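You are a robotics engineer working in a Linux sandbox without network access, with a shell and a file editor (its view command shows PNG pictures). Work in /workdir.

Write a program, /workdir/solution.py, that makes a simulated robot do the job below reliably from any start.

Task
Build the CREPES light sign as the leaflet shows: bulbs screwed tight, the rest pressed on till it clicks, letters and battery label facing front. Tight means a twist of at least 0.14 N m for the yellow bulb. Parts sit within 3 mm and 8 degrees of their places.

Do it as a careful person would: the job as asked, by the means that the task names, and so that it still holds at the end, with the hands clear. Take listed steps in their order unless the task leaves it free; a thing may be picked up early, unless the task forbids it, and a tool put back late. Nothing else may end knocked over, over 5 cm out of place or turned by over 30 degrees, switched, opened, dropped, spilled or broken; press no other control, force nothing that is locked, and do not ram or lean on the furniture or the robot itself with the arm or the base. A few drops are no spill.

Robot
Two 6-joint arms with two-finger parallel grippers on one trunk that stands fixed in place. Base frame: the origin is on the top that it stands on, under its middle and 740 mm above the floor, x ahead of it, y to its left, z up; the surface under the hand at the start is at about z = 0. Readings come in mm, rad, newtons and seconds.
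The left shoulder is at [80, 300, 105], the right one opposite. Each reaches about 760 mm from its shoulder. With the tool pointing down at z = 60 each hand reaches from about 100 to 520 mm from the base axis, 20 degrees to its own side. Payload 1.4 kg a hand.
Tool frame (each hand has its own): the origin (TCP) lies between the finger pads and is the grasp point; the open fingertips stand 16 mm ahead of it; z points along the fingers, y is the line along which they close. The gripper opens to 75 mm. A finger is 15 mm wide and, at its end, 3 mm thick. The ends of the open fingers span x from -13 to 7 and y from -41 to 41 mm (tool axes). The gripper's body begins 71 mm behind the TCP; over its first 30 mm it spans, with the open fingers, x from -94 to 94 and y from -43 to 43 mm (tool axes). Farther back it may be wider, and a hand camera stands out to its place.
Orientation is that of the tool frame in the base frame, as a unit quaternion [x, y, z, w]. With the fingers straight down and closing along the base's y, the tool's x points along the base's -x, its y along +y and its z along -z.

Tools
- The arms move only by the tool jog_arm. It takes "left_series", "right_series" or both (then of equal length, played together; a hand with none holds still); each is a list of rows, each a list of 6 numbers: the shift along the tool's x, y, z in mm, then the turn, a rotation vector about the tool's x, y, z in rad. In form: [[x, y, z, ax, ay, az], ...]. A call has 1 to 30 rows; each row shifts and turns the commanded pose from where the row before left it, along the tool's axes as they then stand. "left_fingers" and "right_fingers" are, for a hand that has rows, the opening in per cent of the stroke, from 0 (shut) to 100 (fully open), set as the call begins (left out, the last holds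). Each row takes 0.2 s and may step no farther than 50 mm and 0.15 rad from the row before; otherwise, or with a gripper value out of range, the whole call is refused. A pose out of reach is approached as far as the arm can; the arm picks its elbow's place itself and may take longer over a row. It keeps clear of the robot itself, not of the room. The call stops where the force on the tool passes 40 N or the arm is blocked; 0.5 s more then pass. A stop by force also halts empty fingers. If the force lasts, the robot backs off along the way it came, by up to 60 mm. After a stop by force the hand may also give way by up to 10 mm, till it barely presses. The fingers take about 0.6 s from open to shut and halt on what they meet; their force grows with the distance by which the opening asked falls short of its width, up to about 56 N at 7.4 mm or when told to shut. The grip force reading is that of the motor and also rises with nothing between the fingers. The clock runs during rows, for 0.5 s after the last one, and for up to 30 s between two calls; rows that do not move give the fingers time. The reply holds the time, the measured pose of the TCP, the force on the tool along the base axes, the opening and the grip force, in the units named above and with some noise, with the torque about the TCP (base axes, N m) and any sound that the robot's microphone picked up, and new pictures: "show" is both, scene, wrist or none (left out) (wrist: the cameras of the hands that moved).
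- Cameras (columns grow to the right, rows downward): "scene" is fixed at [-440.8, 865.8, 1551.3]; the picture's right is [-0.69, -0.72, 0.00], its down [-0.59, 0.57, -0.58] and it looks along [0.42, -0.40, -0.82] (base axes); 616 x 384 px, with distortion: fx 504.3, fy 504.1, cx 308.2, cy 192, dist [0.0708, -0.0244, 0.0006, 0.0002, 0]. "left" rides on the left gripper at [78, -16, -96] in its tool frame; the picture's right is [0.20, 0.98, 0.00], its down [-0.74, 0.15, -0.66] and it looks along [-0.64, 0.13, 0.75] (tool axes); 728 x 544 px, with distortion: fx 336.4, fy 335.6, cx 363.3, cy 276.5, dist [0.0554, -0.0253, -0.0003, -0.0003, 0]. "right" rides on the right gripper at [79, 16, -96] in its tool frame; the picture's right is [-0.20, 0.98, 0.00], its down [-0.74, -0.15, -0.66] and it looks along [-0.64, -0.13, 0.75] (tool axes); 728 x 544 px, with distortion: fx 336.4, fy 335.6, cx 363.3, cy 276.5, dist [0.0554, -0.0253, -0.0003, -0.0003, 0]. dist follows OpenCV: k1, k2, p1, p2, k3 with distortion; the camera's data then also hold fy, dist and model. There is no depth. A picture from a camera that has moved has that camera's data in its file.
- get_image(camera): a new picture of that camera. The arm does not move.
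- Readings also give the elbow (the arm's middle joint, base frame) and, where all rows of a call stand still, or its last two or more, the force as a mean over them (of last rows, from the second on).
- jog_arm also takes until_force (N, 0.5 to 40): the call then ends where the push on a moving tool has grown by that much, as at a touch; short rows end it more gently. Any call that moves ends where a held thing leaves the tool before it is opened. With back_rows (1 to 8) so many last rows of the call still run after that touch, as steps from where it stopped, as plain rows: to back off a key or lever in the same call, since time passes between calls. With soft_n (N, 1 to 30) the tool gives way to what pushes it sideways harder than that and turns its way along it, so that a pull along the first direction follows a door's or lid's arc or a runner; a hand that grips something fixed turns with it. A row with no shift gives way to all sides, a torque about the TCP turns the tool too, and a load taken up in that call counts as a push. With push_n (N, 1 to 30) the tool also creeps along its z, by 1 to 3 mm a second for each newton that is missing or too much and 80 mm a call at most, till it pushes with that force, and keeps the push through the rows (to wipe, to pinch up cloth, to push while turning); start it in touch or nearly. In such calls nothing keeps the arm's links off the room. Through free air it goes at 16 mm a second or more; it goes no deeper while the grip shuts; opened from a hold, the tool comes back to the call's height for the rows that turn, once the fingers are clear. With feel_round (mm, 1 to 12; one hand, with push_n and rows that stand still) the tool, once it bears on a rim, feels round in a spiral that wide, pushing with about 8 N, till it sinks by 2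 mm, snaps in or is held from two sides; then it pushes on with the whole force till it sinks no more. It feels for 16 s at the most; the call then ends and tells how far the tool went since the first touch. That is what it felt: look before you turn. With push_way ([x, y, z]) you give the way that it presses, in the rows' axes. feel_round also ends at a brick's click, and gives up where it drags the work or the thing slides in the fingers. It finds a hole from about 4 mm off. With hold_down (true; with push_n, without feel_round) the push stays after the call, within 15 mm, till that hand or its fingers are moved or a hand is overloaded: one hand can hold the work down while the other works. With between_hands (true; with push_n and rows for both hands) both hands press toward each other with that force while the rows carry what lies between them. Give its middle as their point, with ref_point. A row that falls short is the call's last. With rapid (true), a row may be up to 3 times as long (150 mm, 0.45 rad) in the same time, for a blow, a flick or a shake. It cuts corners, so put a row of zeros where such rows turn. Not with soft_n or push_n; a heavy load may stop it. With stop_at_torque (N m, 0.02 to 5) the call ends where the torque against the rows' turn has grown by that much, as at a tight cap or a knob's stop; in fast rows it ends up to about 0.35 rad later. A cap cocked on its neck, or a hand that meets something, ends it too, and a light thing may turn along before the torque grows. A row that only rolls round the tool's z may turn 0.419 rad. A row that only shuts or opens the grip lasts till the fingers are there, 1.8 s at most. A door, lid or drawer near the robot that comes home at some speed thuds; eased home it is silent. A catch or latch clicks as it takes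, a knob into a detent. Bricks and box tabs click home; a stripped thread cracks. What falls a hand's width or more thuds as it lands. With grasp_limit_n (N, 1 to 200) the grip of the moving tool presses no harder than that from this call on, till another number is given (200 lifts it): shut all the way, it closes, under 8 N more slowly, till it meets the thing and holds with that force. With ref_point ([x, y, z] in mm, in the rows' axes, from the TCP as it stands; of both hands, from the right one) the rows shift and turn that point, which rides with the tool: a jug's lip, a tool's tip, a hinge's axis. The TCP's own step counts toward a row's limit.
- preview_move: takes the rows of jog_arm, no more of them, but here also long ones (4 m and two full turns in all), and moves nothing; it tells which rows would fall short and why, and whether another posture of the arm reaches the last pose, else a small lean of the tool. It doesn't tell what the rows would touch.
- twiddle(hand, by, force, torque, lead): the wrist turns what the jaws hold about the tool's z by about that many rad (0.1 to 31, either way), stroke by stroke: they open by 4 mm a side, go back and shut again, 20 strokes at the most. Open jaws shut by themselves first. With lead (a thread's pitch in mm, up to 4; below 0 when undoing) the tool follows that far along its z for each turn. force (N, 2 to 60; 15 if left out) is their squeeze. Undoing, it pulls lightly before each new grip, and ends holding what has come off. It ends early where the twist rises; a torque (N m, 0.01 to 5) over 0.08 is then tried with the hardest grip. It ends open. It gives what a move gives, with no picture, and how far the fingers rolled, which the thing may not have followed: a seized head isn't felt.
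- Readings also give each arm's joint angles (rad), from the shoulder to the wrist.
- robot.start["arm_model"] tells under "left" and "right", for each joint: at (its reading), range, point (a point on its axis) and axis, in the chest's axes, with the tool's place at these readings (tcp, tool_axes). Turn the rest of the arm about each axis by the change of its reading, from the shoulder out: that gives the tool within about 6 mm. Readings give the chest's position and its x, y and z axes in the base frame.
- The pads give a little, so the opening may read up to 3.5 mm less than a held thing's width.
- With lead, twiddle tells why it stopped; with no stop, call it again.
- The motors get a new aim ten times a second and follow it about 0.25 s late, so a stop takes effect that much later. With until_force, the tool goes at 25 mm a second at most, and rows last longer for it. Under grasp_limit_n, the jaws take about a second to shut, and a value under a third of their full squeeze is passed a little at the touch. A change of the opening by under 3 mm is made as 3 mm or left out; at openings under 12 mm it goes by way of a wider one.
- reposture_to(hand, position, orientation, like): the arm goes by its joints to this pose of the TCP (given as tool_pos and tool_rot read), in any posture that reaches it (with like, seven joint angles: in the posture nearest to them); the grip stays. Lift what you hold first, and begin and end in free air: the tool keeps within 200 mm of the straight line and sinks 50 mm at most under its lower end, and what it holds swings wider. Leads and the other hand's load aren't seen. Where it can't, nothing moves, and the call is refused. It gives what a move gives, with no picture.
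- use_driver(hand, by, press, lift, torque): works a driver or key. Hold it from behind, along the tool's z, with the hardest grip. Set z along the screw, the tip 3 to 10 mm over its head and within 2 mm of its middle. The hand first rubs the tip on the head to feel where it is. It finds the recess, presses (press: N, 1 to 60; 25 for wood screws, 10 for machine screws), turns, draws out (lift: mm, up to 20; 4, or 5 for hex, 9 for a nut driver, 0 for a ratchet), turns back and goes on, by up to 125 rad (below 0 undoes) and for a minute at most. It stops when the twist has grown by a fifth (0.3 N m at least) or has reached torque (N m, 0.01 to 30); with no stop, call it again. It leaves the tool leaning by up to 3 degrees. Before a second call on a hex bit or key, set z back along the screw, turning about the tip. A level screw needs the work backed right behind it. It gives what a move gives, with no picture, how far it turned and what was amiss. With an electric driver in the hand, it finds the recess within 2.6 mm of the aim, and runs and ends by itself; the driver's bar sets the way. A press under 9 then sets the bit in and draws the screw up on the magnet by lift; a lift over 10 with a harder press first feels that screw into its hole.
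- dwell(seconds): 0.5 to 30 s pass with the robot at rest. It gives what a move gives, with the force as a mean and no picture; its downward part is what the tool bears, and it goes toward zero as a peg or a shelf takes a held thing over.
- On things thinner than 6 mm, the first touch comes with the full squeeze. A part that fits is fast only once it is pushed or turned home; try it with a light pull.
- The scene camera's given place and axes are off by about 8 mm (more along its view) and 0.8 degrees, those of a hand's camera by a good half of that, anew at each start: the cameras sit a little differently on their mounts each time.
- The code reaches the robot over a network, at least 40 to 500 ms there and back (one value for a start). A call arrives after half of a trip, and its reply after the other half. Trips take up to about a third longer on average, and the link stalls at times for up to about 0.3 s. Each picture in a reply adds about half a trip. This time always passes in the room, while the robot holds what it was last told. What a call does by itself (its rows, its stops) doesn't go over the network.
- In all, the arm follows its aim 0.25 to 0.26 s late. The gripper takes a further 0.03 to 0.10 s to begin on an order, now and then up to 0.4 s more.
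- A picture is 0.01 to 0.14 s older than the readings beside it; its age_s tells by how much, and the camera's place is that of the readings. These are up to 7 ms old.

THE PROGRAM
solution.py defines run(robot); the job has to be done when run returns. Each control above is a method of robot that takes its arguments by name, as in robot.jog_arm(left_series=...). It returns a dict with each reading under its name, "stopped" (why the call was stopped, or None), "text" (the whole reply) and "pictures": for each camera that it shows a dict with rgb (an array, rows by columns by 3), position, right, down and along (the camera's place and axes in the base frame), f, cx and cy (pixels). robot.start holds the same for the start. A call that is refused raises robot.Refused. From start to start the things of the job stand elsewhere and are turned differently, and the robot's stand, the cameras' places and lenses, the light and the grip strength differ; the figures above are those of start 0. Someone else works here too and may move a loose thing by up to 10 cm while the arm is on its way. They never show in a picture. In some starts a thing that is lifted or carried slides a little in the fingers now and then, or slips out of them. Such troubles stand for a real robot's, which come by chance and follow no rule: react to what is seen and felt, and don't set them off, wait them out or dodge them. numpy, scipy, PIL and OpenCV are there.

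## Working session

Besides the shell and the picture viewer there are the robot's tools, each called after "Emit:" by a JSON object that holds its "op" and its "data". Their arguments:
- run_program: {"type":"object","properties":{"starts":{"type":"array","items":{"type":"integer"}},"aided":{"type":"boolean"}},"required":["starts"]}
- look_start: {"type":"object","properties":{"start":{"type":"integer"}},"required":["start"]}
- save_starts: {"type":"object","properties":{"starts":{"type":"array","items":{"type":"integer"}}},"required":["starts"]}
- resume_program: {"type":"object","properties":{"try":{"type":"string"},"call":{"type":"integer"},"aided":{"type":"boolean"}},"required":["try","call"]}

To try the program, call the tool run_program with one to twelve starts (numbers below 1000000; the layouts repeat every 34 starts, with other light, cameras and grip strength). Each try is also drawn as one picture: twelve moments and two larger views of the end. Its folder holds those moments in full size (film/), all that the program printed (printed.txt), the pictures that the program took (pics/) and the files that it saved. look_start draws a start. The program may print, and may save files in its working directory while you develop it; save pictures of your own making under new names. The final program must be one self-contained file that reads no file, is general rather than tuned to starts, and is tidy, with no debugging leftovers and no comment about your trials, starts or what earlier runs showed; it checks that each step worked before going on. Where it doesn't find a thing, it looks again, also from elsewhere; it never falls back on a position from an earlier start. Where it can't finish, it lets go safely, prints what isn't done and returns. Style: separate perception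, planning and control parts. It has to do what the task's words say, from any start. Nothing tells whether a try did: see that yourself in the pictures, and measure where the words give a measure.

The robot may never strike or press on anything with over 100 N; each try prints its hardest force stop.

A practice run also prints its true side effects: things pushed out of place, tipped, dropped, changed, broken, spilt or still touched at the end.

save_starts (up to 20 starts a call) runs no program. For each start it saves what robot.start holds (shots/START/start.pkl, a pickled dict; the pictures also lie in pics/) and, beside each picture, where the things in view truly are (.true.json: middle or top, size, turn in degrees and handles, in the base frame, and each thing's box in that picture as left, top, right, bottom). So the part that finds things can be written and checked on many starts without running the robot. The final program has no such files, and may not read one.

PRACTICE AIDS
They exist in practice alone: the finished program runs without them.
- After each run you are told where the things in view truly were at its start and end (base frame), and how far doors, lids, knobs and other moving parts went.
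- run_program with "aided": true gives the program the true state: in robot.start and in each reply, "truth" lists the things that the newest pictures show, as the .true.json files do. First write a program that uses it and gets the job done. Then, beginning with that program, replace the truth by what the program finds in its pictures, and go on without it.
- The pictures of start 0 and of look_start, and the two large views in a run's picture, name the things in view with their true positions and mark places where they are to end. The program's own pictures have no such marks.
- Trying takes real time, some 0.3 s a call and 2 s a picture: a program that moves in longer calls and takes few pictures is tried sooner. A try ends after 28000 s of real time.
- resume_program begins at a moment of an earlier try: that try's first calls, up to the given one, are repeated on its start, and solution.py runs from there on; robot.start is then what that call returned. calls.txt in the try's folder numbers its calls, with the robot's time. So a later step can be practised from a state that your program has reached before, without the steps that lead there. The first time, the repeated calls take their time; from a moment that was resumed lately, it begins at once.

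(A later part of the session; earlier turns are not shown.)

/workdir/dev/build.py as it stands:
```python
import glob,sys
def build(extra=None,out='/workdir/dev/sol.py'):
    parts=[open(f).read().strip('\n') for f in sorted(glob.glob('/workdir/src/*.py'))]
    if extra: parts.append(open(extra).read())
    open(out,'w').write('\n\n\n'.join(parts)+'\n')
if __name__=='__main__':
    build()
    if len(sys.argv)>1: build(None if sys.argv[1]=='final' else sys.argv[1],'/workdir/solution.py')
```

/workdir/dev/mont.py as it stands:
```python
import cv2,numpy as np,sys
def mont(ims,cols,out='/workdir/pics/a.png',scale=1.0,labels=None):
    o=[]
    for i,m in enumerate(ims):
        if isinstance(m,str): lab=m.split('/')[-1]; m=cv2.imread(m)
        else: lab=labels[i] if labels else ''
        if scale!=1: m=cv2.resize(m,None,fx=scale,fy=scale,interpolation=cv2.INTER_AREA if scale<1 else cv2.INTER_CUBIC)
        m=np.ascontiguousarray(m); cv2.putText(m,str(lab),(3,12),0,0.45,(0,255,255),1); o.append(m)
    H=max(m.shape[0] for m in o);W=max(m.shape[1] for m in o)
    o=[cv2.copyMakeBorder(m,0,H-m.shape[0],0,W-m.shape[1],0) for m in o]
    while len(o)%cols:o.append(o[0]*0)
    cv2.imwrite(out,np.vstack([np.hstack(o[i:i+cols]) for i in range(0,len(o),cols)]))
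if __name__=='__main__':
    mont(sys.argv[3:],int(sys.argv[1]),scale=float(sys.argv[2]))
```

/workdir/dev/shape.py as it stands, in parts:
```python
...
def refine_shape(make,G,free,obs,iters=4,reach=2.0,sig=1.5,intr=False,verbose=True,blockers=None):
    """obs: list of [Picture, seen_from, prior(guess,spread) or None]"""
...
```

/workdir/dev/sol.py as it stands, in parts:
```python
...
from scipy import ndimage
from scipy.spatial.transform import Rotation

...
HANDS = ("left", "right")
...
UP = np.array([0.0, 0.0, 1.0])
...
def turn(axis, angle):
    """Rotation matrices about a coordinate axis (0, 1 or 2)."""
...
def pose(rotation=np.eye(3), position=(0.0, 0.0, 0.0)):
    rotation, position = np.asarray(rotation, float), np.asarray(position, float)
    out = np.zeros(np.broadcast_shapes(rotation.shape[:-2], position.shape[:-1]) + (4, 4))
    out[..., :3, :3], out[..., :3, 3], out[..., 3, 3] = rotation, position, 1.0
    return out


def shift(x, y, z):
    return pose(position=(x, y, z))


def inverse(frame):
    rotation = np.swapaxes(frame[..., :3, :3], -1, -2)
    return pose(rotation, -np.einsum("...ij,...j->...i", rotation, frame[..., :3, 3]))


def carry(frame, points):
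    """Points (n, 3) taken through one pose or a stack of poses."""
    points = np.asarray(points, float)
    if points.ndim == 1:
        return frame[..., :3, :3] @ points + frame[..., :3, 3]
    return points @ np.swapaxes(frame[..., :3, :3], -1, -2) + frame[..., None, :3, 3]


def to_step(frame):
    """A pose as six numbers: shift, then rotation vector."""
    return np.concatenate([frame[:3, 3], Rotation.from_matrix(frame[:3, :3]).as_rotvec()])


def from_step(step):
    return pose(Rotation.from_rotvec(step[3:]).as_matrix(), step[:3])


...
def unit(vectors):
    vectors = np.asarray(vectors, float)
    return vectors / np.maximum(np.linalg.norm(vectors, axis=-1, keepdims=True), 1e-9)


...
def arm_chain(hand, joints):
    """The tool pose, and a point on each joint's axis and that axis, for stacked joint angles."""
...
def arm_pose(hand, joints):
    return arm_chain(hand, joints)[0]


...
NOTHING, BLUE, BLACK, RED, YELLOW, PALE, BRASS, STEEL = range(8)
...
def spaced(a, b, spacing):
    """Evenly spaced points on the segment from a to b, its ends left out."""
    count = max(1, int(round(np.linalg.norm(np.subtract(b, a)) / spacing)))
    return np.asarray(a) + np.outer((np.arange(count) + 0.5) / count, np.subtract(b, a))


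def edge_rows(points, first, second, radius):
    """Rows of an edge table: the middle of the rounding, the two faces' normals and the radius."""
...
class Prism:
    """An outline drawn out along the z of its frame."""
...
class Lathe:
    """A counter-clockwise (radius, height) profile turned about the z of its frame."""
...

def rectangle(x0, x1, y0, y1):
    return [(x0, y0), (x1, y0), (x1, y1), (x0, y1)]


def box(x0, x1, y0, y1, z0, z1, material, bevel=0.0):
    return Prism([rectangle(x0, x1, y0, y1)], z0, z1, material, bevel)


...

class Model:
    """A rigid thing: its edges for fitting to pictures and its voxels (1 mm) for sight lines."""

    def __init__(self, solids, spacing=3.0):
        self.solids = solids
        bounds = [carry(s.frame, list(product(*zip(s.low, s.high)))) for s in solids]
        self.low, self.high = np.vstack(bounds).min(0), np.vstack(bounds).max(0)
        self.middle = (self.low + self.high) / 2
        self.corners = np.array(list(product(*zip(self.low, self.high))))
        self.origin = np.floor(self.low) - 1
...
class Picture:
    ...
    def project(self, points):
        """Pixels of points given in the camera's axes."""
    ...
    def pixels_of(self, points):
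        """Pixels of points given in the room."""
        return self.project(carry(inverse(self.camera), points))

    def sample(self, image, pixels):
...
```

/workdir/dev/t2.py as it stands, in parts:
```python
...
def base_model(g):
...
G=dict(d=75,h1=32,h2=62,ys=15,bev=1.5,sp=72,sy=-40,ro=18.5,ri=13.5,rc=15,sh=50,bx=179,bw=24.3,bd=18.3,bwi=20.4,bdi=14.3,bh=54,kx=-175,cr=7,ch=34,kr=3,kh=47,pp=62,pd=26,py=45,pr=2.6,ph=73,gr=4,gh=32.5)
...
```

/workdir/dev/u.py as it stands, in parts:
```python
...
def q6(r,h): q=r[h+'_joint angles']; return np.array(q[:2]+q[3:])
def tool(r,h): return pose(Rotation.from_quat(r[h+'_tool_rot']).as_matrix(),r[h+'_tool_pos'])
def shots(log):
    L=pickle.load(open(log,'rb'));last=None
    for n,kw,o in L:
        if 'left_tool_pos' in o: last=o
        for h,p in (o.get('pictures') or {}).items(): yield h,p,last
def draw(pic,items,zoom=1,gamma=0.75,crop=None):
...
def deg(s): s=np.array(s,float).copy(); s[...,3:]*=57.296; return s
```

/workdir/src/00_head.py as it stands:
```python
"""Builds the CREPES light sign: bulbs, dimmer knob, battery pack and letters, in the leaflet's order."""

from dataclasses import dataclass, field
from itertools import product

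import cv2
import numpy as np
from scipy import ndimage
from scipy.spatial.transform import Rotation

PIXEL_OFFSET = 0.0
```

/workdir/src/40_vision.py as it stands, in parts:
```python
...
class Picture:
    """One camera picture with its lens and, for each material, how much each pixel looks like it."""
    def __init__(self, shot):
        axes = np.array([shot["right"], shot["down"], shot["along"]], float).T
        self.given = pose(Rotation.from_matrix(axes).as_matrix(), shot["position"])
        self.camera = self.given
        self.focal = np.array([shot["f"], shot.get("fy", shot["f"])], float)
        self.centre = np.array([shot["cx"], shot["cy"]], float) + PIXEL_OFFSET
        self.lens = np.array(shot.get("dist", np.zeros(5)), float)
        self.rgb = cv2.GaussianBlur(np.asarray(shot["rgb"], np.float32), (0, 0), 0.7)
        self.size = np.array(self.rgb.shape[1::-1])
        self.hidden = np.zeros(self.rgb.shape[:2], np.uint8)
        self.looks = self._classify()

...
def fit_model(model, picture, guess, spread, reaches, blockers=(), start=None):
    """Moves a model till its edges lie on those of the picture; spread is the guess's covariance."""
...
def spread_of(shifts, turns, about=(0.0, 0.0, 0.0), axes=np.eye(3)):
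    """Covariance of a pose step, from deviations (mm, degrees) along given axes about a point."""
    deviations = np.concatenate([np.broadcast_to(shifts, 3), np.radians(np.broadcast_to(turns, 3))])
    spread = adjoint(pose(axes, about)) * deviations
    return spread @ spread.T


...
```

```bash
cd /workdir; sed -i 's/^PIXEL_OFFSET = 0.0//' src/00_head.py; sed -i 's/ + PIXEL_OFFSET/ - 0.5/' src/40_vision.py; cat > dev/t3.py <<'EOF'
from u import *
from t2 import base_model,G
from scipy.optimize import least_squares
G.update(h1=30.5,gh=31,sh=49.4,bh=52.6,kh=46,ch=33.5,kx=-175.3,d=74.9,cr=6.8,kr=2.9,pr=2.65,rc=15.1)
M=base_model(G)
out=pickle.load(open('dev/fits13.pkl','rb'));B=pose(turn(2,-np.pi/2),[412,0,0])
def grav(hand,q):
    T,pts,ax=arm_chain(hand,q)
    ms=[((pts[1]+pts[2])/2,1.3),((pts[2]+pts[3])/2,1.0),(pts[3],0.4),(pts[4],0.4),(carry(T,[-44,0,-90]),0.8)]
    start=[0,0,1,3,4,4]
    return np.array([sum(np.cross(p-pts[j],[0,0,-9.81e-3*m])@ax[j] for p,m in ms[start[j]:]) for j in range(6)])
for hand in HANDS:
    O=[]
    for h,p,r,f in out:
        if h!=hand: continue
        P=Picture(p);P.hidden[330:]=1
        f=fit_model(M,P,f.seen_from,spread_of(10,5),[12,8,4,2,1.5])
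        if f.support>0.55: O.append((q6(r,h),tool(r,h),P.given,f))
    O=O[:18]
    X=inverse(O[0][1])@O[0][2]; print(hand,len(O),'mount spread',np.std([deg(to_step(inverse(X)@inverse(o[1])@o[2])) for o in O],0))
    for name,use in [('offsets',0),('+sag',1),('+gain',2)]:
        def res(x):
            r=[]
            for q,T,C,f in O:
                dq=x[:6]+(use>0)*x[12:18]*grav(hand,q)+(use>1)*x[18:24]*(q-[0,.5,1.3,1,1.57,0])
                Cp=arm_pose(hand,q+dq)@inverse(arm_pose(hand,q))@C@from_step(x[6:12])
                e=deg(to_step(inverse(Cp)@B@inverse(f.seen_from))); r.append(e/[1,1,1,.3,.3,.3])
            return np.r_[np.ravel(r),x[:6]/.1,x[6:9]/6,x[9:12]/.012,x[12:18]/.05,x[18:]/.05]
        s=least_squares(res,np.zeros(24),x_scale='jac')
        e=s.fun[:6*len(O)].reshape(-1,6)*[1,1,1,.3,.3,.3]
        print(name,'rms',e.std(0),'\n  off deg',s.x[:6]*57.3,'mount',deg(s.x[6:12]),'\n  sag deg/Nm',s.x[12:18]*57.3,'gain%',s.x[18:]*100)
    print('fit sd',np.median([deg(np.sqrt(np.diag(np.linalg.inv(o[3].information)))) for o in O],0))
    print(np.c_[e,[o[0] for o in O]])
EOF
python3 dev/t3.py
```

```text
left 18 mount spread [0.79 0.73 0.55 0.11 0.07 0.05]
offsets rms [1.34 1.29 0.98 0.19 0.34 0.2 ] 
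  off deg [ 0.69 -0.78  1.54 -2.11  0.8  -0.2 ] mount [-0.71  4.09  2.25  0.07  0.25  0.15] 
  sag deg/Nm [0. 0. 0. 0. 0. 0.] gain% [0. 0. 0. 0. 0. 0.]
+sag rms [1.33 0.64 0.52 0.17 0.33 0.16] 
  off deg [ 0.71 -1.92  0.35 -1.6   0.79 -0.11] mount [-0.61  3.37  3.25 -0.08  0.15  0.11] 
  sag deg/Nm [-0.    0.14  0.18 -0.49  0.02  0.  ] gain% [0. 0. 0. 0. 0. 0.]
+gain rms [1.32 0.63 0.53 0.17 0.33 0.14] 
  off deg [ 0.63 -1.69 -0.6  -1.43  0.79 -0.1 ] mount [-0.62  3.39  3.46 -0.08  0.15  0.12] 
  sag deg/Nm [ 0.    0.11  0.37 -0.74  0.14  0.  ] gain% [ 0.22  0.12 -0.55 -0.65  0.2   0.05]
fit sd [0.1  0.17 0.18 0.12 0.07 0.06]
[[-1.8   0.29  0.31  0.36  0.11  0.03  0.91  0.27  1.46  1.33  2.04  0.05]
 [-1.54 -0.69 -0.11 -0.2   0.48  0.08  0.6   0.35  1.28  1.42  1.72 -1.39]
 [ 0.62 -0.97 -0.31  0.13 -0.08  0.04  0.39  0.21  1.4   1.45  1.47  1.94]
 [ 0.22 -0.2  -0.25 -0.15  0.02  0.08  0.77  0.65  0.8   1.42  1.63  0.49]
 [ 0.06 -0.71  0.7   0.05  0.28  0.1   1.02  0.76  0.74  1.44  1.96 -0.23]
 [ 0.24 -0.04  0.44  0.03  0.11 -0.02  0.58  0.41  1.17  1.42  1.8   1.15]
 [-0.2   0.53  0.46 -0.14 -0.04  0.03  0.39 -0.18  1.9   1.14  1.52 -1.92]
 [-0.6  -0.68  0.25 -0.18  0.18  0.05  0.53  0.06  1.63  1.18  1.52  1.41]
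 [-0.3  -0.33 -0.31 -0.1   0.14 -0.08  0.63  0.45  1.14  1.42  1.65 -0.01]
 [-0.17  0.65 -0.15  0.41  0.07  0.06  0.64 -0.04  1.77  1.01  1.62 -0.93]
 [-1.   -0.58 -0.92 -0.08 -0.11 -0.04  0.57  0.35  1.29  1.39  1.65  0.22]
 [ 1.03  1.03 -0.1  -0.13 -0.07 -0.11  0.29  0.25  1.51  1.2   1.38  0.68]
 [ 4.6   1.27 -1.28  0.09 -1.23 -0.37  0.59  0.45  1.18  1.46  1.67 -0.37]
 [ 0.16  0.64  0.42  0.09 -0.03  0.09  0.45 -0.09  1.88  1.03  1.39 -2.  ]
 [-1.04  0.27  0.94  0.08  0.09  0.37  0.89  0.38  1.27  1.12  1.62 -0.19]
 [ 0.26  0.17  0.33 -0.06  0.09 -0.13  0.57  0.41  1.28  1.33  1.65  0.36]
 [-0.29 -0.29 -0.19 -0.11  0.02 -0.1   0.57  0.41  1.28  1.33  1.65  0.37]
 [-0.26 -0.29 -0.15 -0.11 -0.01 -0.08  0.57  0.41  1.28  1.33  1.65  0.37]]
right 18 mount spread [0.47 0.35 0.4  0.06 0.06 0.06]
offsets rms [1.67 1.99 0.84 0.15 0.12 0.12] 
  off deg [-0.1   3.26 -4.5   4.19  1.96 -1.68] mount [ 1.05 -5.15  4.49 -0.04  0.1  -0.05] 
  sag deg/Nm [0. 0. 0. 0. 0. 0.] gain% [0. 0. 0. 0. 0. 0.]
+sag rms [1.57 1.52 0.78 0.22 0.1  0.11] 
  off deg [-0.1   4.25 -9.64  4.55  1.93 -1.68] mount [ 1.11 -5.79  5.2  -0.17  0.14 -0.02] 
  sag deg/Nm [ 0.   -0.1   0.88 -0.01  0.23  0.  ] gain% [0. 0. 0. 0. 0. 0.]
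+gain rms [0.84 0.73 0.58 0.2  0.21 0.22] 
  off deg [ 1.02  4.74 -6.8   3.28  2.   -1.68] mount [ 1.26 -3.45  4.47 -0.27  0.14  0.03] 
  sag deg/Nm [ 0.   -0.15  0.47  1.13  0.2  -0.  ] gain% [-2.72  2.04  2.28  3.13 -0.58  0.28]
fit sd [0.08 0.13 0.12 0.1  0.06 0.04]
[[-1.27 -1.86 -0.08 -0.12  0.46 -0.41  1.13  0.38  1.3   1.2   2.04 -0.18]
 [-0.67  0.56 -0.23  0.09 -0.1   0.17  0.77  0.52  1.05  1.36  1.58 -1.48]
 [-0.04 -0.44 -0.38  0.05 -0.24  0.1   0.8   0.5   1.16  1.47  1.78 -1.4 ]
 [ 0.72 -0.57  0.45 -0.32 -0.33  0.24  0.41  0.16  1.52  1.13  1.35  0.02]
 [ 0.42  0.31  0.46  0.09 -0.03 -0.06  0.71  0.3   1.35  1.37  2.02  0.99]
 [-0.28  1.17  0.36  0.27  0.11 -0.14  0.82  0.51  1.03  1.31  1.54 -0.21]
 [ 0.98 -0.36 -0.57 -0.32 -0.32  0.49  0.28  0.17  1.59  1.12  1.48  0.68]
 [-0.41  0.7   0.03 -0.02 -0.03  0.32  0.74  0.58  1.02  1.35  1.46 -1.73]
 [ 0.95 -0.62  0.23  0.    0.17 -0.08  0.72  0.3   1.31  1.34  1.76  0.14]
 [ 0.57 -0.24  1.34  0.03 -0.17  0.14  0.73  0.22  1.39  1.45  1.88  0.14]
 [-1.18  0.37 -0.93  0.24  0.28 -0.42  0.8   0.33  1.35  1.09  1.53  0.81]
 [ 0.28  0.13  0.1  -0.07  0.16 -0.19  1.02  0.5   1.2   1.32  1.83 -1.82]
 [-1.02  0.4   0.49  0.31  0.19 -0.05  0.89  0.49  1.06  1.29  1.59 -0.56]
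 [-0.75 -0.04 -0.17 -0.2  -0.   -0.02  0.61  0.09  1.73  0.81  1.46  0.17]
 [-0.86 -0.29  0.67  0.04  0.21 -0.12  0.87  0.25  1.47  1.31  2.12  0.68]
 [-0.11 -1.    0.12 -0.4  -0.2   0.05  0.58  0.03  1.73  0.97  1.4  -0.18]
 [ 1.38  0.96 -0.98  0.11 -0.04  0.02  0.57  0.41  1.27  1.34  1.64  0.37]
 [ 1.33  0.71 -0.8   0.17 -0.11 -0.03  0.57  0.41  1.28  1.33  1.64  0.37]]
```

```bash
cd /workdir
python3 - <<'EOF'
s=open('src/20_solids.py').read()
s=s.replace('''def rectangle(x0''','''class Hull:
    """The convex hull of some points."""

    def __init__(self, points, material):
        self.hull, self.material, self.frame = ConvexHull(points), material, np.eye(4)
        self.low, self.high = self.hull.min_bound, self.hull.max_bound

    def holds(self, p):
        return np.all(p @ self.hull.equations[:, :3].T + self.hull.equations[:, 3] <= 0, 1)

    def edges(self, spacing):
        rows, normals = [], self.hull.equations[:, :3]
        for face, (corners, neighbours) in enumerate(zip(self.hull.simplices, self.hull.neighbors)):
            for k, other in enumerate(neighbours):
                if other > face and normals[face] @ normals[other] < 0.999:
                    a, b = self.hull.points[np.sort(np.delete(corners, k))]
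                    rows.append(edge_rows(spaced(a, b, spacing), normals[face], normals[other], 0.0))
        return np.vstack(rows)


def rectangle(x0''')
s=s.replace('''class Model:''','''def pin(x, y, radius, bottom, top, material):
    profile = [(0, bottom), (radius, bottom), (radius, top - 1), (radius - 1, top), (0, top)]
    return Lathe(profile, material, shift(x, y, 0))


class Model:''')
open('src/20_solids.py','w').write(s)
s=open('src/00_head.py').read()
s=s.replace('from scipy.spatial.transform','from scipy.spatial import ConvexHull\nfrom scipy.spatial.transform')
open('src/00_head.py','w').write(s)
EOF
cat > dev/t4.py <<'EOF'
from shape import *
import sol
class Sorted(Hull):
    def edges(s,sp):
        r=Hull.edges(s,sp); return r[np.lexsort(np.round(r[:,:3].T@np.eye(len(r))*0+r[:,:3].T/1.0+0.37,0))] if False else r
def sections(g):
    return [(g['z0'],g['f0'],g['b0'],0,g['t0'],g['t0']),(g['z1'],g['f1'],g['b1'],0,g['t1'],2.5),(g['z2'],g['f2'],g['b2'],g['i2'],g['t2'],8),(g['z3'],g['f2']+.5,g['b3'],g['i2']+.5,g['t3'],12)]
class Loft:
    def __init__(s,secs,side,gap):
        s.rings=np.array([[(f,side*(gap/2+i),z),(f,side*(gap/2+t),z),(b,side*(gap/2+tb),z),(b,side*(gap/2+i),z)] for z,f,b,i,t,tb in secs],float)
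        s.hulls=[Hull(s.rings[k:k+2].reshape(-1,3),BLACK) for k in range(len(secs)-1)]
        s.material=BLACK;s.frame=np.eye(4);s.low=s.rings.min((0,1));s.high=s.rings.max((0,1));s.side=side
    def holds(s,p): return np.any([h.holds(p) for h in s.hulls],0)
    def edges(s,sp):
        rows=[];R=s.rings
        def nrm(k,j):
            a,b,c=R[k,j],R[k,(j+1)%4],R[k+1,j]; n=unit(np.cross(b-a,c-a)); return n*np.sign(n@(a-R[k].mean(0)))
        for k,n in enumerate([10,22,5]):
            for j in range(4):
                a,b=R[k,j],R[k+1,j]; rows.append(edge_rows(a+np.outer((np.arange(n)+.5)/n,b-a),nrm(k,j),nrm(k,(j-1)%4),0))
        for j,n in enumerate([3,6,3,6]):
            a,b=R[0,j],R[0,(j+1)%4]; rows.append(edge_rows(a+np.outer((np.arange(n)+.5)/n,b-a),nrm(0,j),UP,0))
        return np.vstack(rows)
def fm(g,gap=75):
    m=Model([Loft(sections(g),s,gap) for s in(-1,1)],2.0); m.sharp[:]=False; return m
G=dict(z0=16,f0=7,b0=-7.5,t0=2.5,z1=-1,f1=7.5,b1=-20,t1=5.5,z2=-45,f2=9,b2=-55,i2=1,t2=20,z3=-58,b3=-68,t3=22)
if __name__=='__main__':
    obs=[];M=fm(G)
    for s in range(34):
        d=pickle.load(open(f'shots/{s}/start.pkl','rb'))
        for h in HANDS:
            P=Picture(d['pictures'][h]);P.hidden[440:]=1;g=inverse(P.given)@tool(d,h)
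            sp=spread_of(4,.5,inverse(g)[:3,3]);f=fit_model(M,P,g,sp,[16,10,6,3]);obs.append([P,f.seen_from,(g,sp)])
    for reach in (6,3,1.5): G=refine_shape(fm,G,[k for k in G if k not in('z3',)],obs,iters=3,reach=reach,sig=3)
    E=np.array([deg(to_step(inverse(o[1])@o[2][0]@inverse(pose(position=-inverse(o[2][0])[:3,3])))) -np.r_[inverse(o[2][0])[:3,3],0,0,0] for o in obs])
    for k in(0,1):print(E[k::2].mean(0),E[k::2].std(0))
    M=fm(G);mont([draw(obs[k][0],[(M,obs[k][1])],crop=(0,170,728,480),gamma=.5) for k in(0,1,26,27)],2);print({k:round(v,1) for k,v in G.items()})
    pickle.dump(G,open('dev/finger.pkl','wb'))
EOF
python3 dev/t4.py
```

```text
0 mad 0.844 support 0.66 0.44
1 mad 0.332 support 0.86 0.6
2 mad 0.217 support 0.85 0.62
z0=18.70(0.46) f0=6.87(0.46) b0=-5.33(0.47) t0=2.78(0.02) z1=-9.56(0.47) f1=8.53(0.46) b1=-26.24(0.46) t1=6.54(0.05) z2=-48.67(0.47) f2=8.23(0.48) b2=-63.52(0.52) i2=3.06(0.06) t2=23.18(0.14) b3=-68.00(3.00) t3=24.45(0.17)
0 mad 0.159 support 0.87 0.64
1 mad 0.163 support 0.86 0.64
2 mad 0.141 support 0.87 0.66
z0=16.34(0.46) f0=6.67(0.46) b0=-5.52(0.47) t0=2.79(0.02) z1=-12.19(0.47) f1=8.47(0.46) b1=-26.62(0.46) t1=6.43(0.05) z2=-54.50(0.47) f2=9.45(0.48) b2=-65.57(0.53) i2=2.99(0.07) t2=23.02(0.14) b3=-68.00(3.00) t3=22.72(0.15)
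0 mad 0.113 support 0.87 0.66
1 mad 0.109 support 0.87 0.66
2 mad 0.108 support 0.87 0.66
z0=16.24(0.46) f0=6.72(0.46) b0=-5.53(0.47) t0=2.77(0.02) z1=-12.21(0.47) f1=8.34(0.46) b1=-26.55(0.46) t1=6.55(0.05) z2=-54.57(0.47) f2=9.37(0.48) b2=-65.78(0.53) i2=3.04(0.07) t2=23.16(0.14) b3=-68.00(3.00) t3=22.84(0.15)
[ 0.12 -0.57  0.78  0.37 -0.07 -0.02] [3.77 2.92 5.15 0.21 0.26 0.24]
[-0.22 -0.7  -0.15 -0.14 -0.11 -0.01] [4.92 2.82 4.56 0.28 0.3  0.22]
{'z0': np.float64(16.2), 'f0': np.float64(6.7), 'b0': np.float64(-5.5), 't0': np.float64(2.8), 'z1': np.float64(-12.2), 'f1': np.float64(8.3), 'b1': np.float64(-26.6), 't1': np.float64(6.6), 'z2': np.float64(-54.6), 'f2': np.float64(9.4), 'b2': np.float64(-65.8), 'i2': np.float64(3.0), 't2': np.float64(23.2), 'z3': -58, 'b3': np.float64(-68.0), 't3': np.float64(22.8)}
```

View /workdir/pics/a.png

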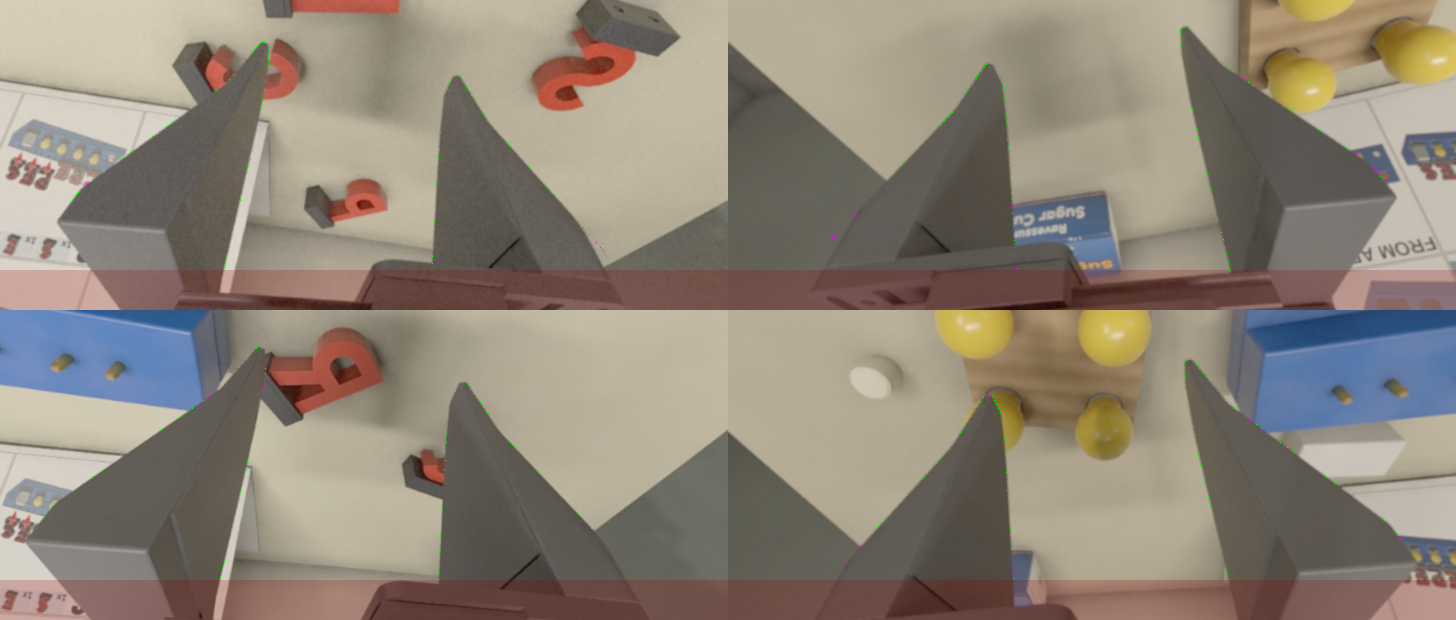

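```bash
cd /workdir
cat > dev/t5.py <<'EOF'
from u import *
obs={k:[] for k in 'creps'}
foot=Model([box(-25,25,-15,15,0,14,BLACK,0.8)],2)
for run in ['006_start10','006_start32']:
    L=pickle.load(open(f'runs/{run}/log.pkl','rb'));tr=[t for t in L[0][2]['truth'] if 'letter' in t['name']]
    for i,(h,p,r) in enumerate(shots(f'runs/{run}/log.pkl')):
        if h!='left' or i<3: continue
        P=Picture(p);P.hidden[300:]=1
        for t in tr:
            T=pose(turn(2,np.radians(t['yaw']))@turn(0,np.radians(94)),t['centre'])@shift(0,0,-43.5)
            px=P.pixels_of(np.array(t['centre']))
            if abs(px[0]-363)<45 and 90<px[1]<225 and np.linalg.norm(P.camera[:3,3]-t['centre'])<200:
                g=inverse(P.camera)@T
                f=fit_model(foot,P,g,spread_of([10,3,10],[1.5,1.5,1.5]),[20,14,8,4,2])
                obs[t['name'][7]].append((p,f.seen_from,g));print(t['name'],run,i,round(f.support,2),deg(to_step(inverse(g)@f.seen_from)))
pickle.dump(obs,open('dev/letters.pkl','wb'))
ims=[]
for k,l in obs.items():
    for p,T,g in l[:4]:
        P=Picture(p);xs,zs=np.meshgrid(np.arange(-35,35,.4),np.arange(95,-5,-.4))
        im=P.sample(P.rgb,P.project(carry(T,np.stack([xs,xs*0+10,zs],-1))));ims.append(np.uint8(255*(im[...,::-1]/255)**.7))
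mont(ims,7)
EOF
python3 dev/t5.py; ls /usr/share/fonts 2>/dev/null
```

```text
letter c block 006_start10 3 0.61 [ 7.33  2.31 16.45  2.01 -1.39 -0.24]
letter c block 006_start10 4 0.82 [19.19  4.94 12.34  0.67 -1.56  0.42]
letter r block 006_start10 5 0.54 [14.99 -2.6  -1.86  0.86 -1.83  2.76]
letter r block 006_start10 6 0.33 [ 12.42   1.44 -24.14  -0.03   0.2    0.95]
letter e block 006_start10 7 0.2 [-9.47 -1.55 15.47  0.04 -0.63 -0.51]
letter p block 006_start10 8 0.69 [-1.72 -0.85 -4.25  0.24 -1.23 -0.22]
letter e block 006_start10 9 0.44 [13.68 -1.92 -3.22 -0.02 -0.78  0.56]
letter e block 006_start10 10 0.48 [  0.64   4.58 -17.97  -0.34  -0.05   0.79]
letter s block 006_start10 11 0.16 [-3.36 -0.38 10.39 -0.17 -0.2  -0.05]
letter s block 006_start10 12 0.17 [ 7.15 -0.49  8.91  0.15  0.13  0.21]
letter c block 006_start32 3 0.15 [ -0.79   0.26 -11.9    0.12   0.79   0.08]
letter c block 006_start32 4 0.39 [  3.62   1.1  -10.64  -0.42   1.73   1.5 ]
letter r block 006_start32 5 0.61 [-7.65  2.52 -4.79  0.35  2.59 -0.75]
letter r block 006_start32 6 0.29 [-8.26  0.2   5.53  0.25  1.77 -2.37]
letter e block 006_start32 7 0.4 [-4.28  0.46 -3.9  -0.07  1.47 -0.12]
letter e block 006_start32 8 0.2 [-8.47  2.95  7.57  0.47 -1.57  0.55]
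letter p block 006_start32 9 0.5 [-1.21 -0.17 -6.02  0.02  2.7  -0.26]
letter p block 006_start32 10 0.42 [ -3.75   1.29 -14.73  -0.37   1.02   1.97]
letter e block 006_start32 11 0.71 [ 2.27 -1.9  -2.52  3.72  2.36  0.98]
letter e block 006_start32 12 0.38 [ 5.35  1.45  4.14 -0.44  1.52 -2.07]
letter s block 006_start32 13 0.54 [ 4.11  1.01  2.82 -0.49  2.62 -0.01]
letter s block 006_start32 14 0.29 [ 9.32  0.98  8.35 -0.47  1.23 -1.42]
```

View /workdir/pics/a.png

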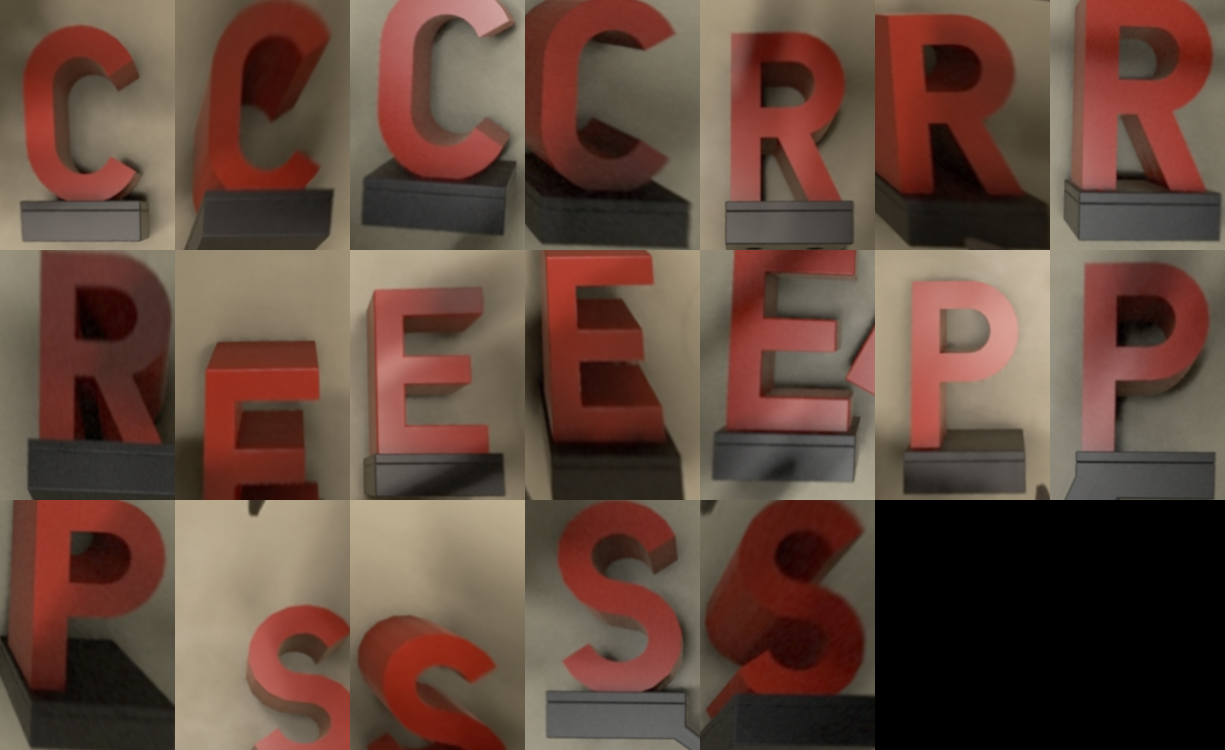

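```bash
cd /workdir; cat > dev/t6.py <<'EOF'
from shape import *
def arc(x,z,rx,rz,a0,a1,n):
    a=np.radians(np.linspace(a0,a1,n)); return np.c_[x+rx*np.cos(a),z+rz*np.sin(a)]
def stroke(path,w):
    t=unit(np.gradient(path,axis=0,edge_order=2)); n=t[:,::-1]*[1,-1]*w/2
    return np.vstack([path+n,(path-n)[::-1]])
def loops(k,g):
    g=type('g',(),g);w=g.w;L=-g.hw;R=g.hw;T=g.top;Bo=g.hf
    if k=='e':
        m=g.em
        return [[(L,Bo),(R,Bo),(R,g.eb),(L+w,g.eb),(L+w,m-w/2),(g.ex,m-w/2),(g.ex,m+w/2),(L+w,m+w/2),(L+w,T-w),(R,T-w),(R,T),(L,T)]]
    if k in'pr':
        r=g.pr;cx=g.px-r;cz=T-r
        hole=np.vstack([[(L+w,T-w)],arc(cx,cz,r-w,r-w,90,-90,9),[(L+w,cz-r+w)]])
        if k=='p': return [np.vstack([[(L,Bo),(L+w,Bo),(L+w,cz-r)],arc(cx,cz,r,r,-90,90,13),[(L,T)]]),hole]
        return [np.vstack([[(L,Bo),(L+w,Bo),(L+w,cz-r),(g.l0,cz-r),(g.l1,Bo),(g.l2,Bo)],arc(cx,cz,r,r,g.la,90,12),[(L,T)]]),hole]
    if k=='c':
        r=g.cr;return [stroke(np.vstack([arc(g.cx,T-w/2-r,r,r,g.ca*5,180,10),arc(g.cx,g.cz,r,r,180,360-g.ca*5,10)]),w)]
    if k=='s':
        up=arc(0,T-w/2-g.sz,g.sx,g.sz,g.sa*5,g.sb*5,15); lo=arc(0,g.sl,g.sx,g.sz,g.sb*5-180,g.sa*5-180,15)
        return [stroke(np.vstack([up,lo]),w)]
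def lm(k): return lambda g: Model([box(-g['fw'],g['fw'],-g['fd'],g['fd'],0,g['hf'],BLACK,0.6),Prism(loops(k,g),-g['t'],g['t'],RED,0.0,pose(turn(0,np.pi/2)))],2.5)
G=dict(w=11.5,hw=22,top=87,hf=16,t=10,fw=25,fd=15,em=51,eb=26.5,ex=15,pr=21,px=22,l0=-4,l1=10,l2=23,la=-70,cr=16.3,cx=0,cz=36.5,ca=7,sx=16,sz=15.5,sl=36,sa=7,sb=48)
if __name__=='__main__':
    O=pickle.load(open('dev/letters.pkl','rb'));ims=[];res={}
    for k,free in dict(e='w hw hf t fd em eb ex',p='w hw hf t fd pr px',r='w hw hf t fd pr px l0 l1 l2 la',c='w hf t fd cr cx cz ca',s='w hf t fd sx sz sl sa sb').items():
        M=lm(k)(G);obs=[]
        for p,T,g in O[k]:
            P=Picture(p);P.hidden[300:]=1
            ys,xs=np.nonzero(P.looks[:290,250:480,RED]>.5);best=None
            for dx,dz in product((-14,0,14),repeat=2):
                f=fit_model(M,P,g,spread_of([12,5,12],3,M.middle),[16,10,6,3,2],start=g@shift(dx,0,dz))
                if best is None or f.support>best.support:best=f
            print(k,round(best.support,2),end='; ')
            if best.support>.45: obs.append([P,best.seen_from,(g,spread_of([12,5,12],3,M.middle))])
        print(); G2=refine_shape(lm(k),G,free.split(),obs,iters=2,reach=3,verbose=False);G2=refine_shape(lm(k),G2,free.split(),obs,iters=2,reach=1.5)
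        M=lm(k)(G2);res[k]=G2
        for o in obs[:2]:
            c=o[0].project(carry(o[1],M.middle)).astype(int); ims.append(draw(o[0],[(M,o[1])],zoom=1.3,crop=(c[0]-110,c[1]-110,c[0]+110,c[1]+110)))
    mont(ims,5)
EOF
python3 dev/t6.py | grep -v topol
```

```text
e 0.63; e 0.58; e 0.62; e 0.54; e 0.68; e 0.53; e 0.75; 
0 mad 0.256 support 0.71 0.56
1 mad 0.209 support 0.7 0.56
w=11.58(0.03) hw=22.28(0.02) hf=16.81(0.05) t=9.71(0.04) fd=14.96(0.06) em=51.98(0.04) eb=28.69(0.05) ex=16.15(0.05)
p 0.65; p 0.49; p 0.7; 
0 mad 0.161 support 0.67 0.63
1 mad 0.092 support 0.68 0.65
w=12.07(0.04) hw=22.98(0.07) hf=16.85(0.08) t=9.96(0.09) fd=14.94(0.13) pr=21.55(0.04) px=23.13(0.11)
r 0.56; r 0.59; r 0.59; r 0.71; 
0 mad 0.116 support 0.74 0.67
1 mad 0.103 support 0.73 0.69
w=12.04(0.04) hw=22.98(0.05) hf=16.85(0.05) t=10.02(0.06) fd=15.07(0.08) pr=21.49(0.03) px=23.16(0.08) l0=-3.82(0.13) l1=8.97(0.13) l2=22.33(0.11) la=-70.26(0.28)
c 0.54; c 0.81; c 0.21; c 0.52; 
0 mad 0.145 support 0.74 0.66
1 mad 0.128 support 0.74 0.67
w=12.12(0.05) hf=16.93(0.06) t=10.04(0.06) fd=15.02(0.08) cr=17.94(0.07) cx=0.92(0.09) cz=39.95(0.10) ca=8.39(0.14)
s 0.59; s 0.16; s 0.59; s 0.65; 
0 mad 0.179 support 0.68 0.65
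1 mad 0.163 support 0.68 0.64
w=12.13(0.05) hf=17.19(0.05) t=10.11(0.07) fd=14.93(0.13) sx=16.60(0.05) sz=14.66(0.04) sl=36.83(0.06) sa=6.70(0.08) sb=48.66(0.25)
```

View /workdir/pics/a.png

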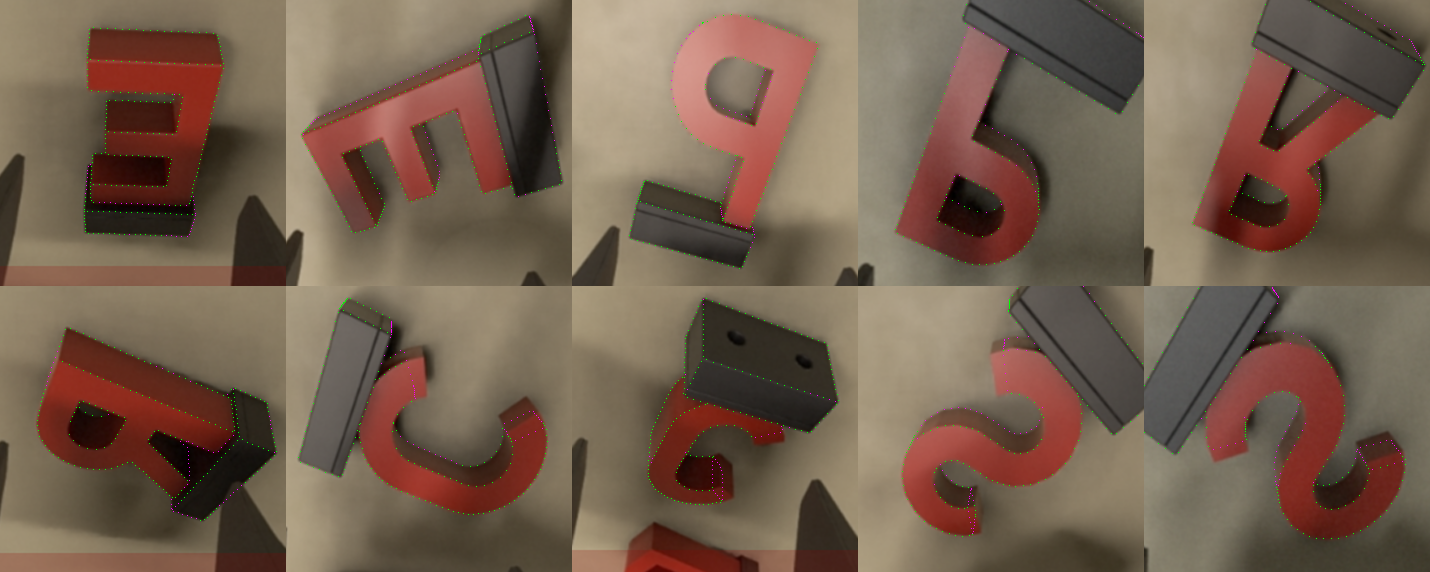

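```bash
cd /workdir; cat > dev/t7.py <<'EOF'
from shape import *
import t6
from t6 import arc
def bulb(g):
    g=type('g',(),g)
    glass=np.vstack([[(0,g.zt),(g.rn,g.zt),(g.rm,g.zm)],arc(0,66-g.r,g.r,g.rz if hasattr(g,'rz') else g.r,g.a*5,90,13)]);glass[-1,0]=0
    return Model([Lathe([(0,0),(g.r0,0),(g.rt,g.z1),(g.rt,g.zt),(0,g.zt)],STEEL),Lathe(glass,YELLOW)],2.0)
G=dict(r=19.5,zt=19,rn=13,rm=14,zm=29,a=-8,r0=5,rt=13,z1=5.5)
obs=[];M=bulb(G);ims=[]
for run,idx in [('006_start10',None),('006_start32',None)]:
    for h,p,r in shots(f'runs/{run}/log.pkl'):
        if 36<r['right_finger_gap']<39:
            P=Picture(p);T=tool(r,'right')@pose(turn(1,np.pi))@shift(0,0,-46)
            g=inverse(P.camera)@T;best=None
            for dx,dz in product((-15,0,15),repeat=2):
                f=fit_model(M,P,g,spread_of(15,[4,4,.1],M.middle),[20,14,10,6,3,2],start=g@shift(dx,0,dz))
                if best is None or f.support>best.support:best=f
            print(h,best.support); obs.append([P,best.seen_from,(g,spread_of(15,[4,4,.1],M.middle))])
obs=[o for k,o in enumerate(obs) if k not in(0,3)]
G=refine_shape(bulb,G,'zt rn rm zm a r0 rt z1'.split(),obs,iters=3,reach=2.5);M=bulb(G)
for o in obs:
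    c=o[0].project(carry(o[1],M.middle)).astype(int); ims.append(draw(o[0],[(M,o[1])],zoom=2,crop=(c[0]-80,c[1]-85,c[0]+80,c[1]+85)))
mont(ims,4)
O=pickle.load(open('dev/letters.pkl','rb'));G=dict(t6.G);G.update(w=12,hw=23,hf=17,em=52,eb=29,ex=16,cr=17.5,cx=.5,cz=40,ca=8.5,sx=17,sz=14.5,sl=37.5,sa=6.7,sb=48.7)
for k,free in dict(e='w hw ex',c='cr cx ca',s='sx sz sl sa sb').items():
    M=t6.lm(k)(G);obs=[]
    for p,T,g in O[k]:
        P=Picture(p);P.hidden[300:]=1;sp=spread_of([12,5,12],3,M.middle)
        best=max((fit_model(M,P,g,sp,[16,10,6,3,2],start=g@shift(dx,0,dz)) for dx,dz in product((-14,0,14),repeat=2)),key=lambda f:f.support)
        print(round(best.support,2),end=' ')
        if best.support>.6: obs.append([P,best.seen_from,(g,sp)])
    refine_shape(t6.lm(k),G,free.split(),obs,iters=3,reach=2)
EOF
python3 dev/t7.py | grep -v topol
```

```text
right 0.6846019762066695
right 0.7879929579353171
left 0.1711588449269065
right 0.6877670592823723
right 0.6167488886525455
left 0.5367248177136246
0 mad 0.393 support 0.53 0.17
1 mad 0.419 support 0.56 0.17
2 mad 0.32 support 0.62 0.18
zt=21.18(0.13) rn=12.48(0.08) rm=13.89(0.32) zm=29.10(1.39) a=-7.77(0.28) r0=6.69(0.29) rt=12.94(0.05) z1=5.78(0.12)
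0.77 0.62 0.71 0.5 0.66 0.53 0.75 0 mad 0.342 support 0.7 0.62
1 mad 0.248 support 0.75 0.63
2 mad 0.239 support 0.75 0.64
w=11.56(0.03) hw=22.36(0.03) ex=16.17(0.05)
0.66 0.84 0.23 0.7 0 mad 0.188 support 0.73 0.66
1 mad 0.147 support 0.73 0.66
2 mad 0.144 support 0.73 0.66
cr=17.98(0.05) cx=0.94(0.09) ca=8.52(0.12)
0.62 0.17 0.61 0.7 0 mad 0.39 support 0.64 0.61
1 mad 0.249 support 0.67 0.65
2 mad 0.221 support 0.67 0.64
sx=16.69(0.04) sz=14.71(0.04) sl=36.85(0.05) sa=6.49(0.08) sb=49.14(0.24)
```

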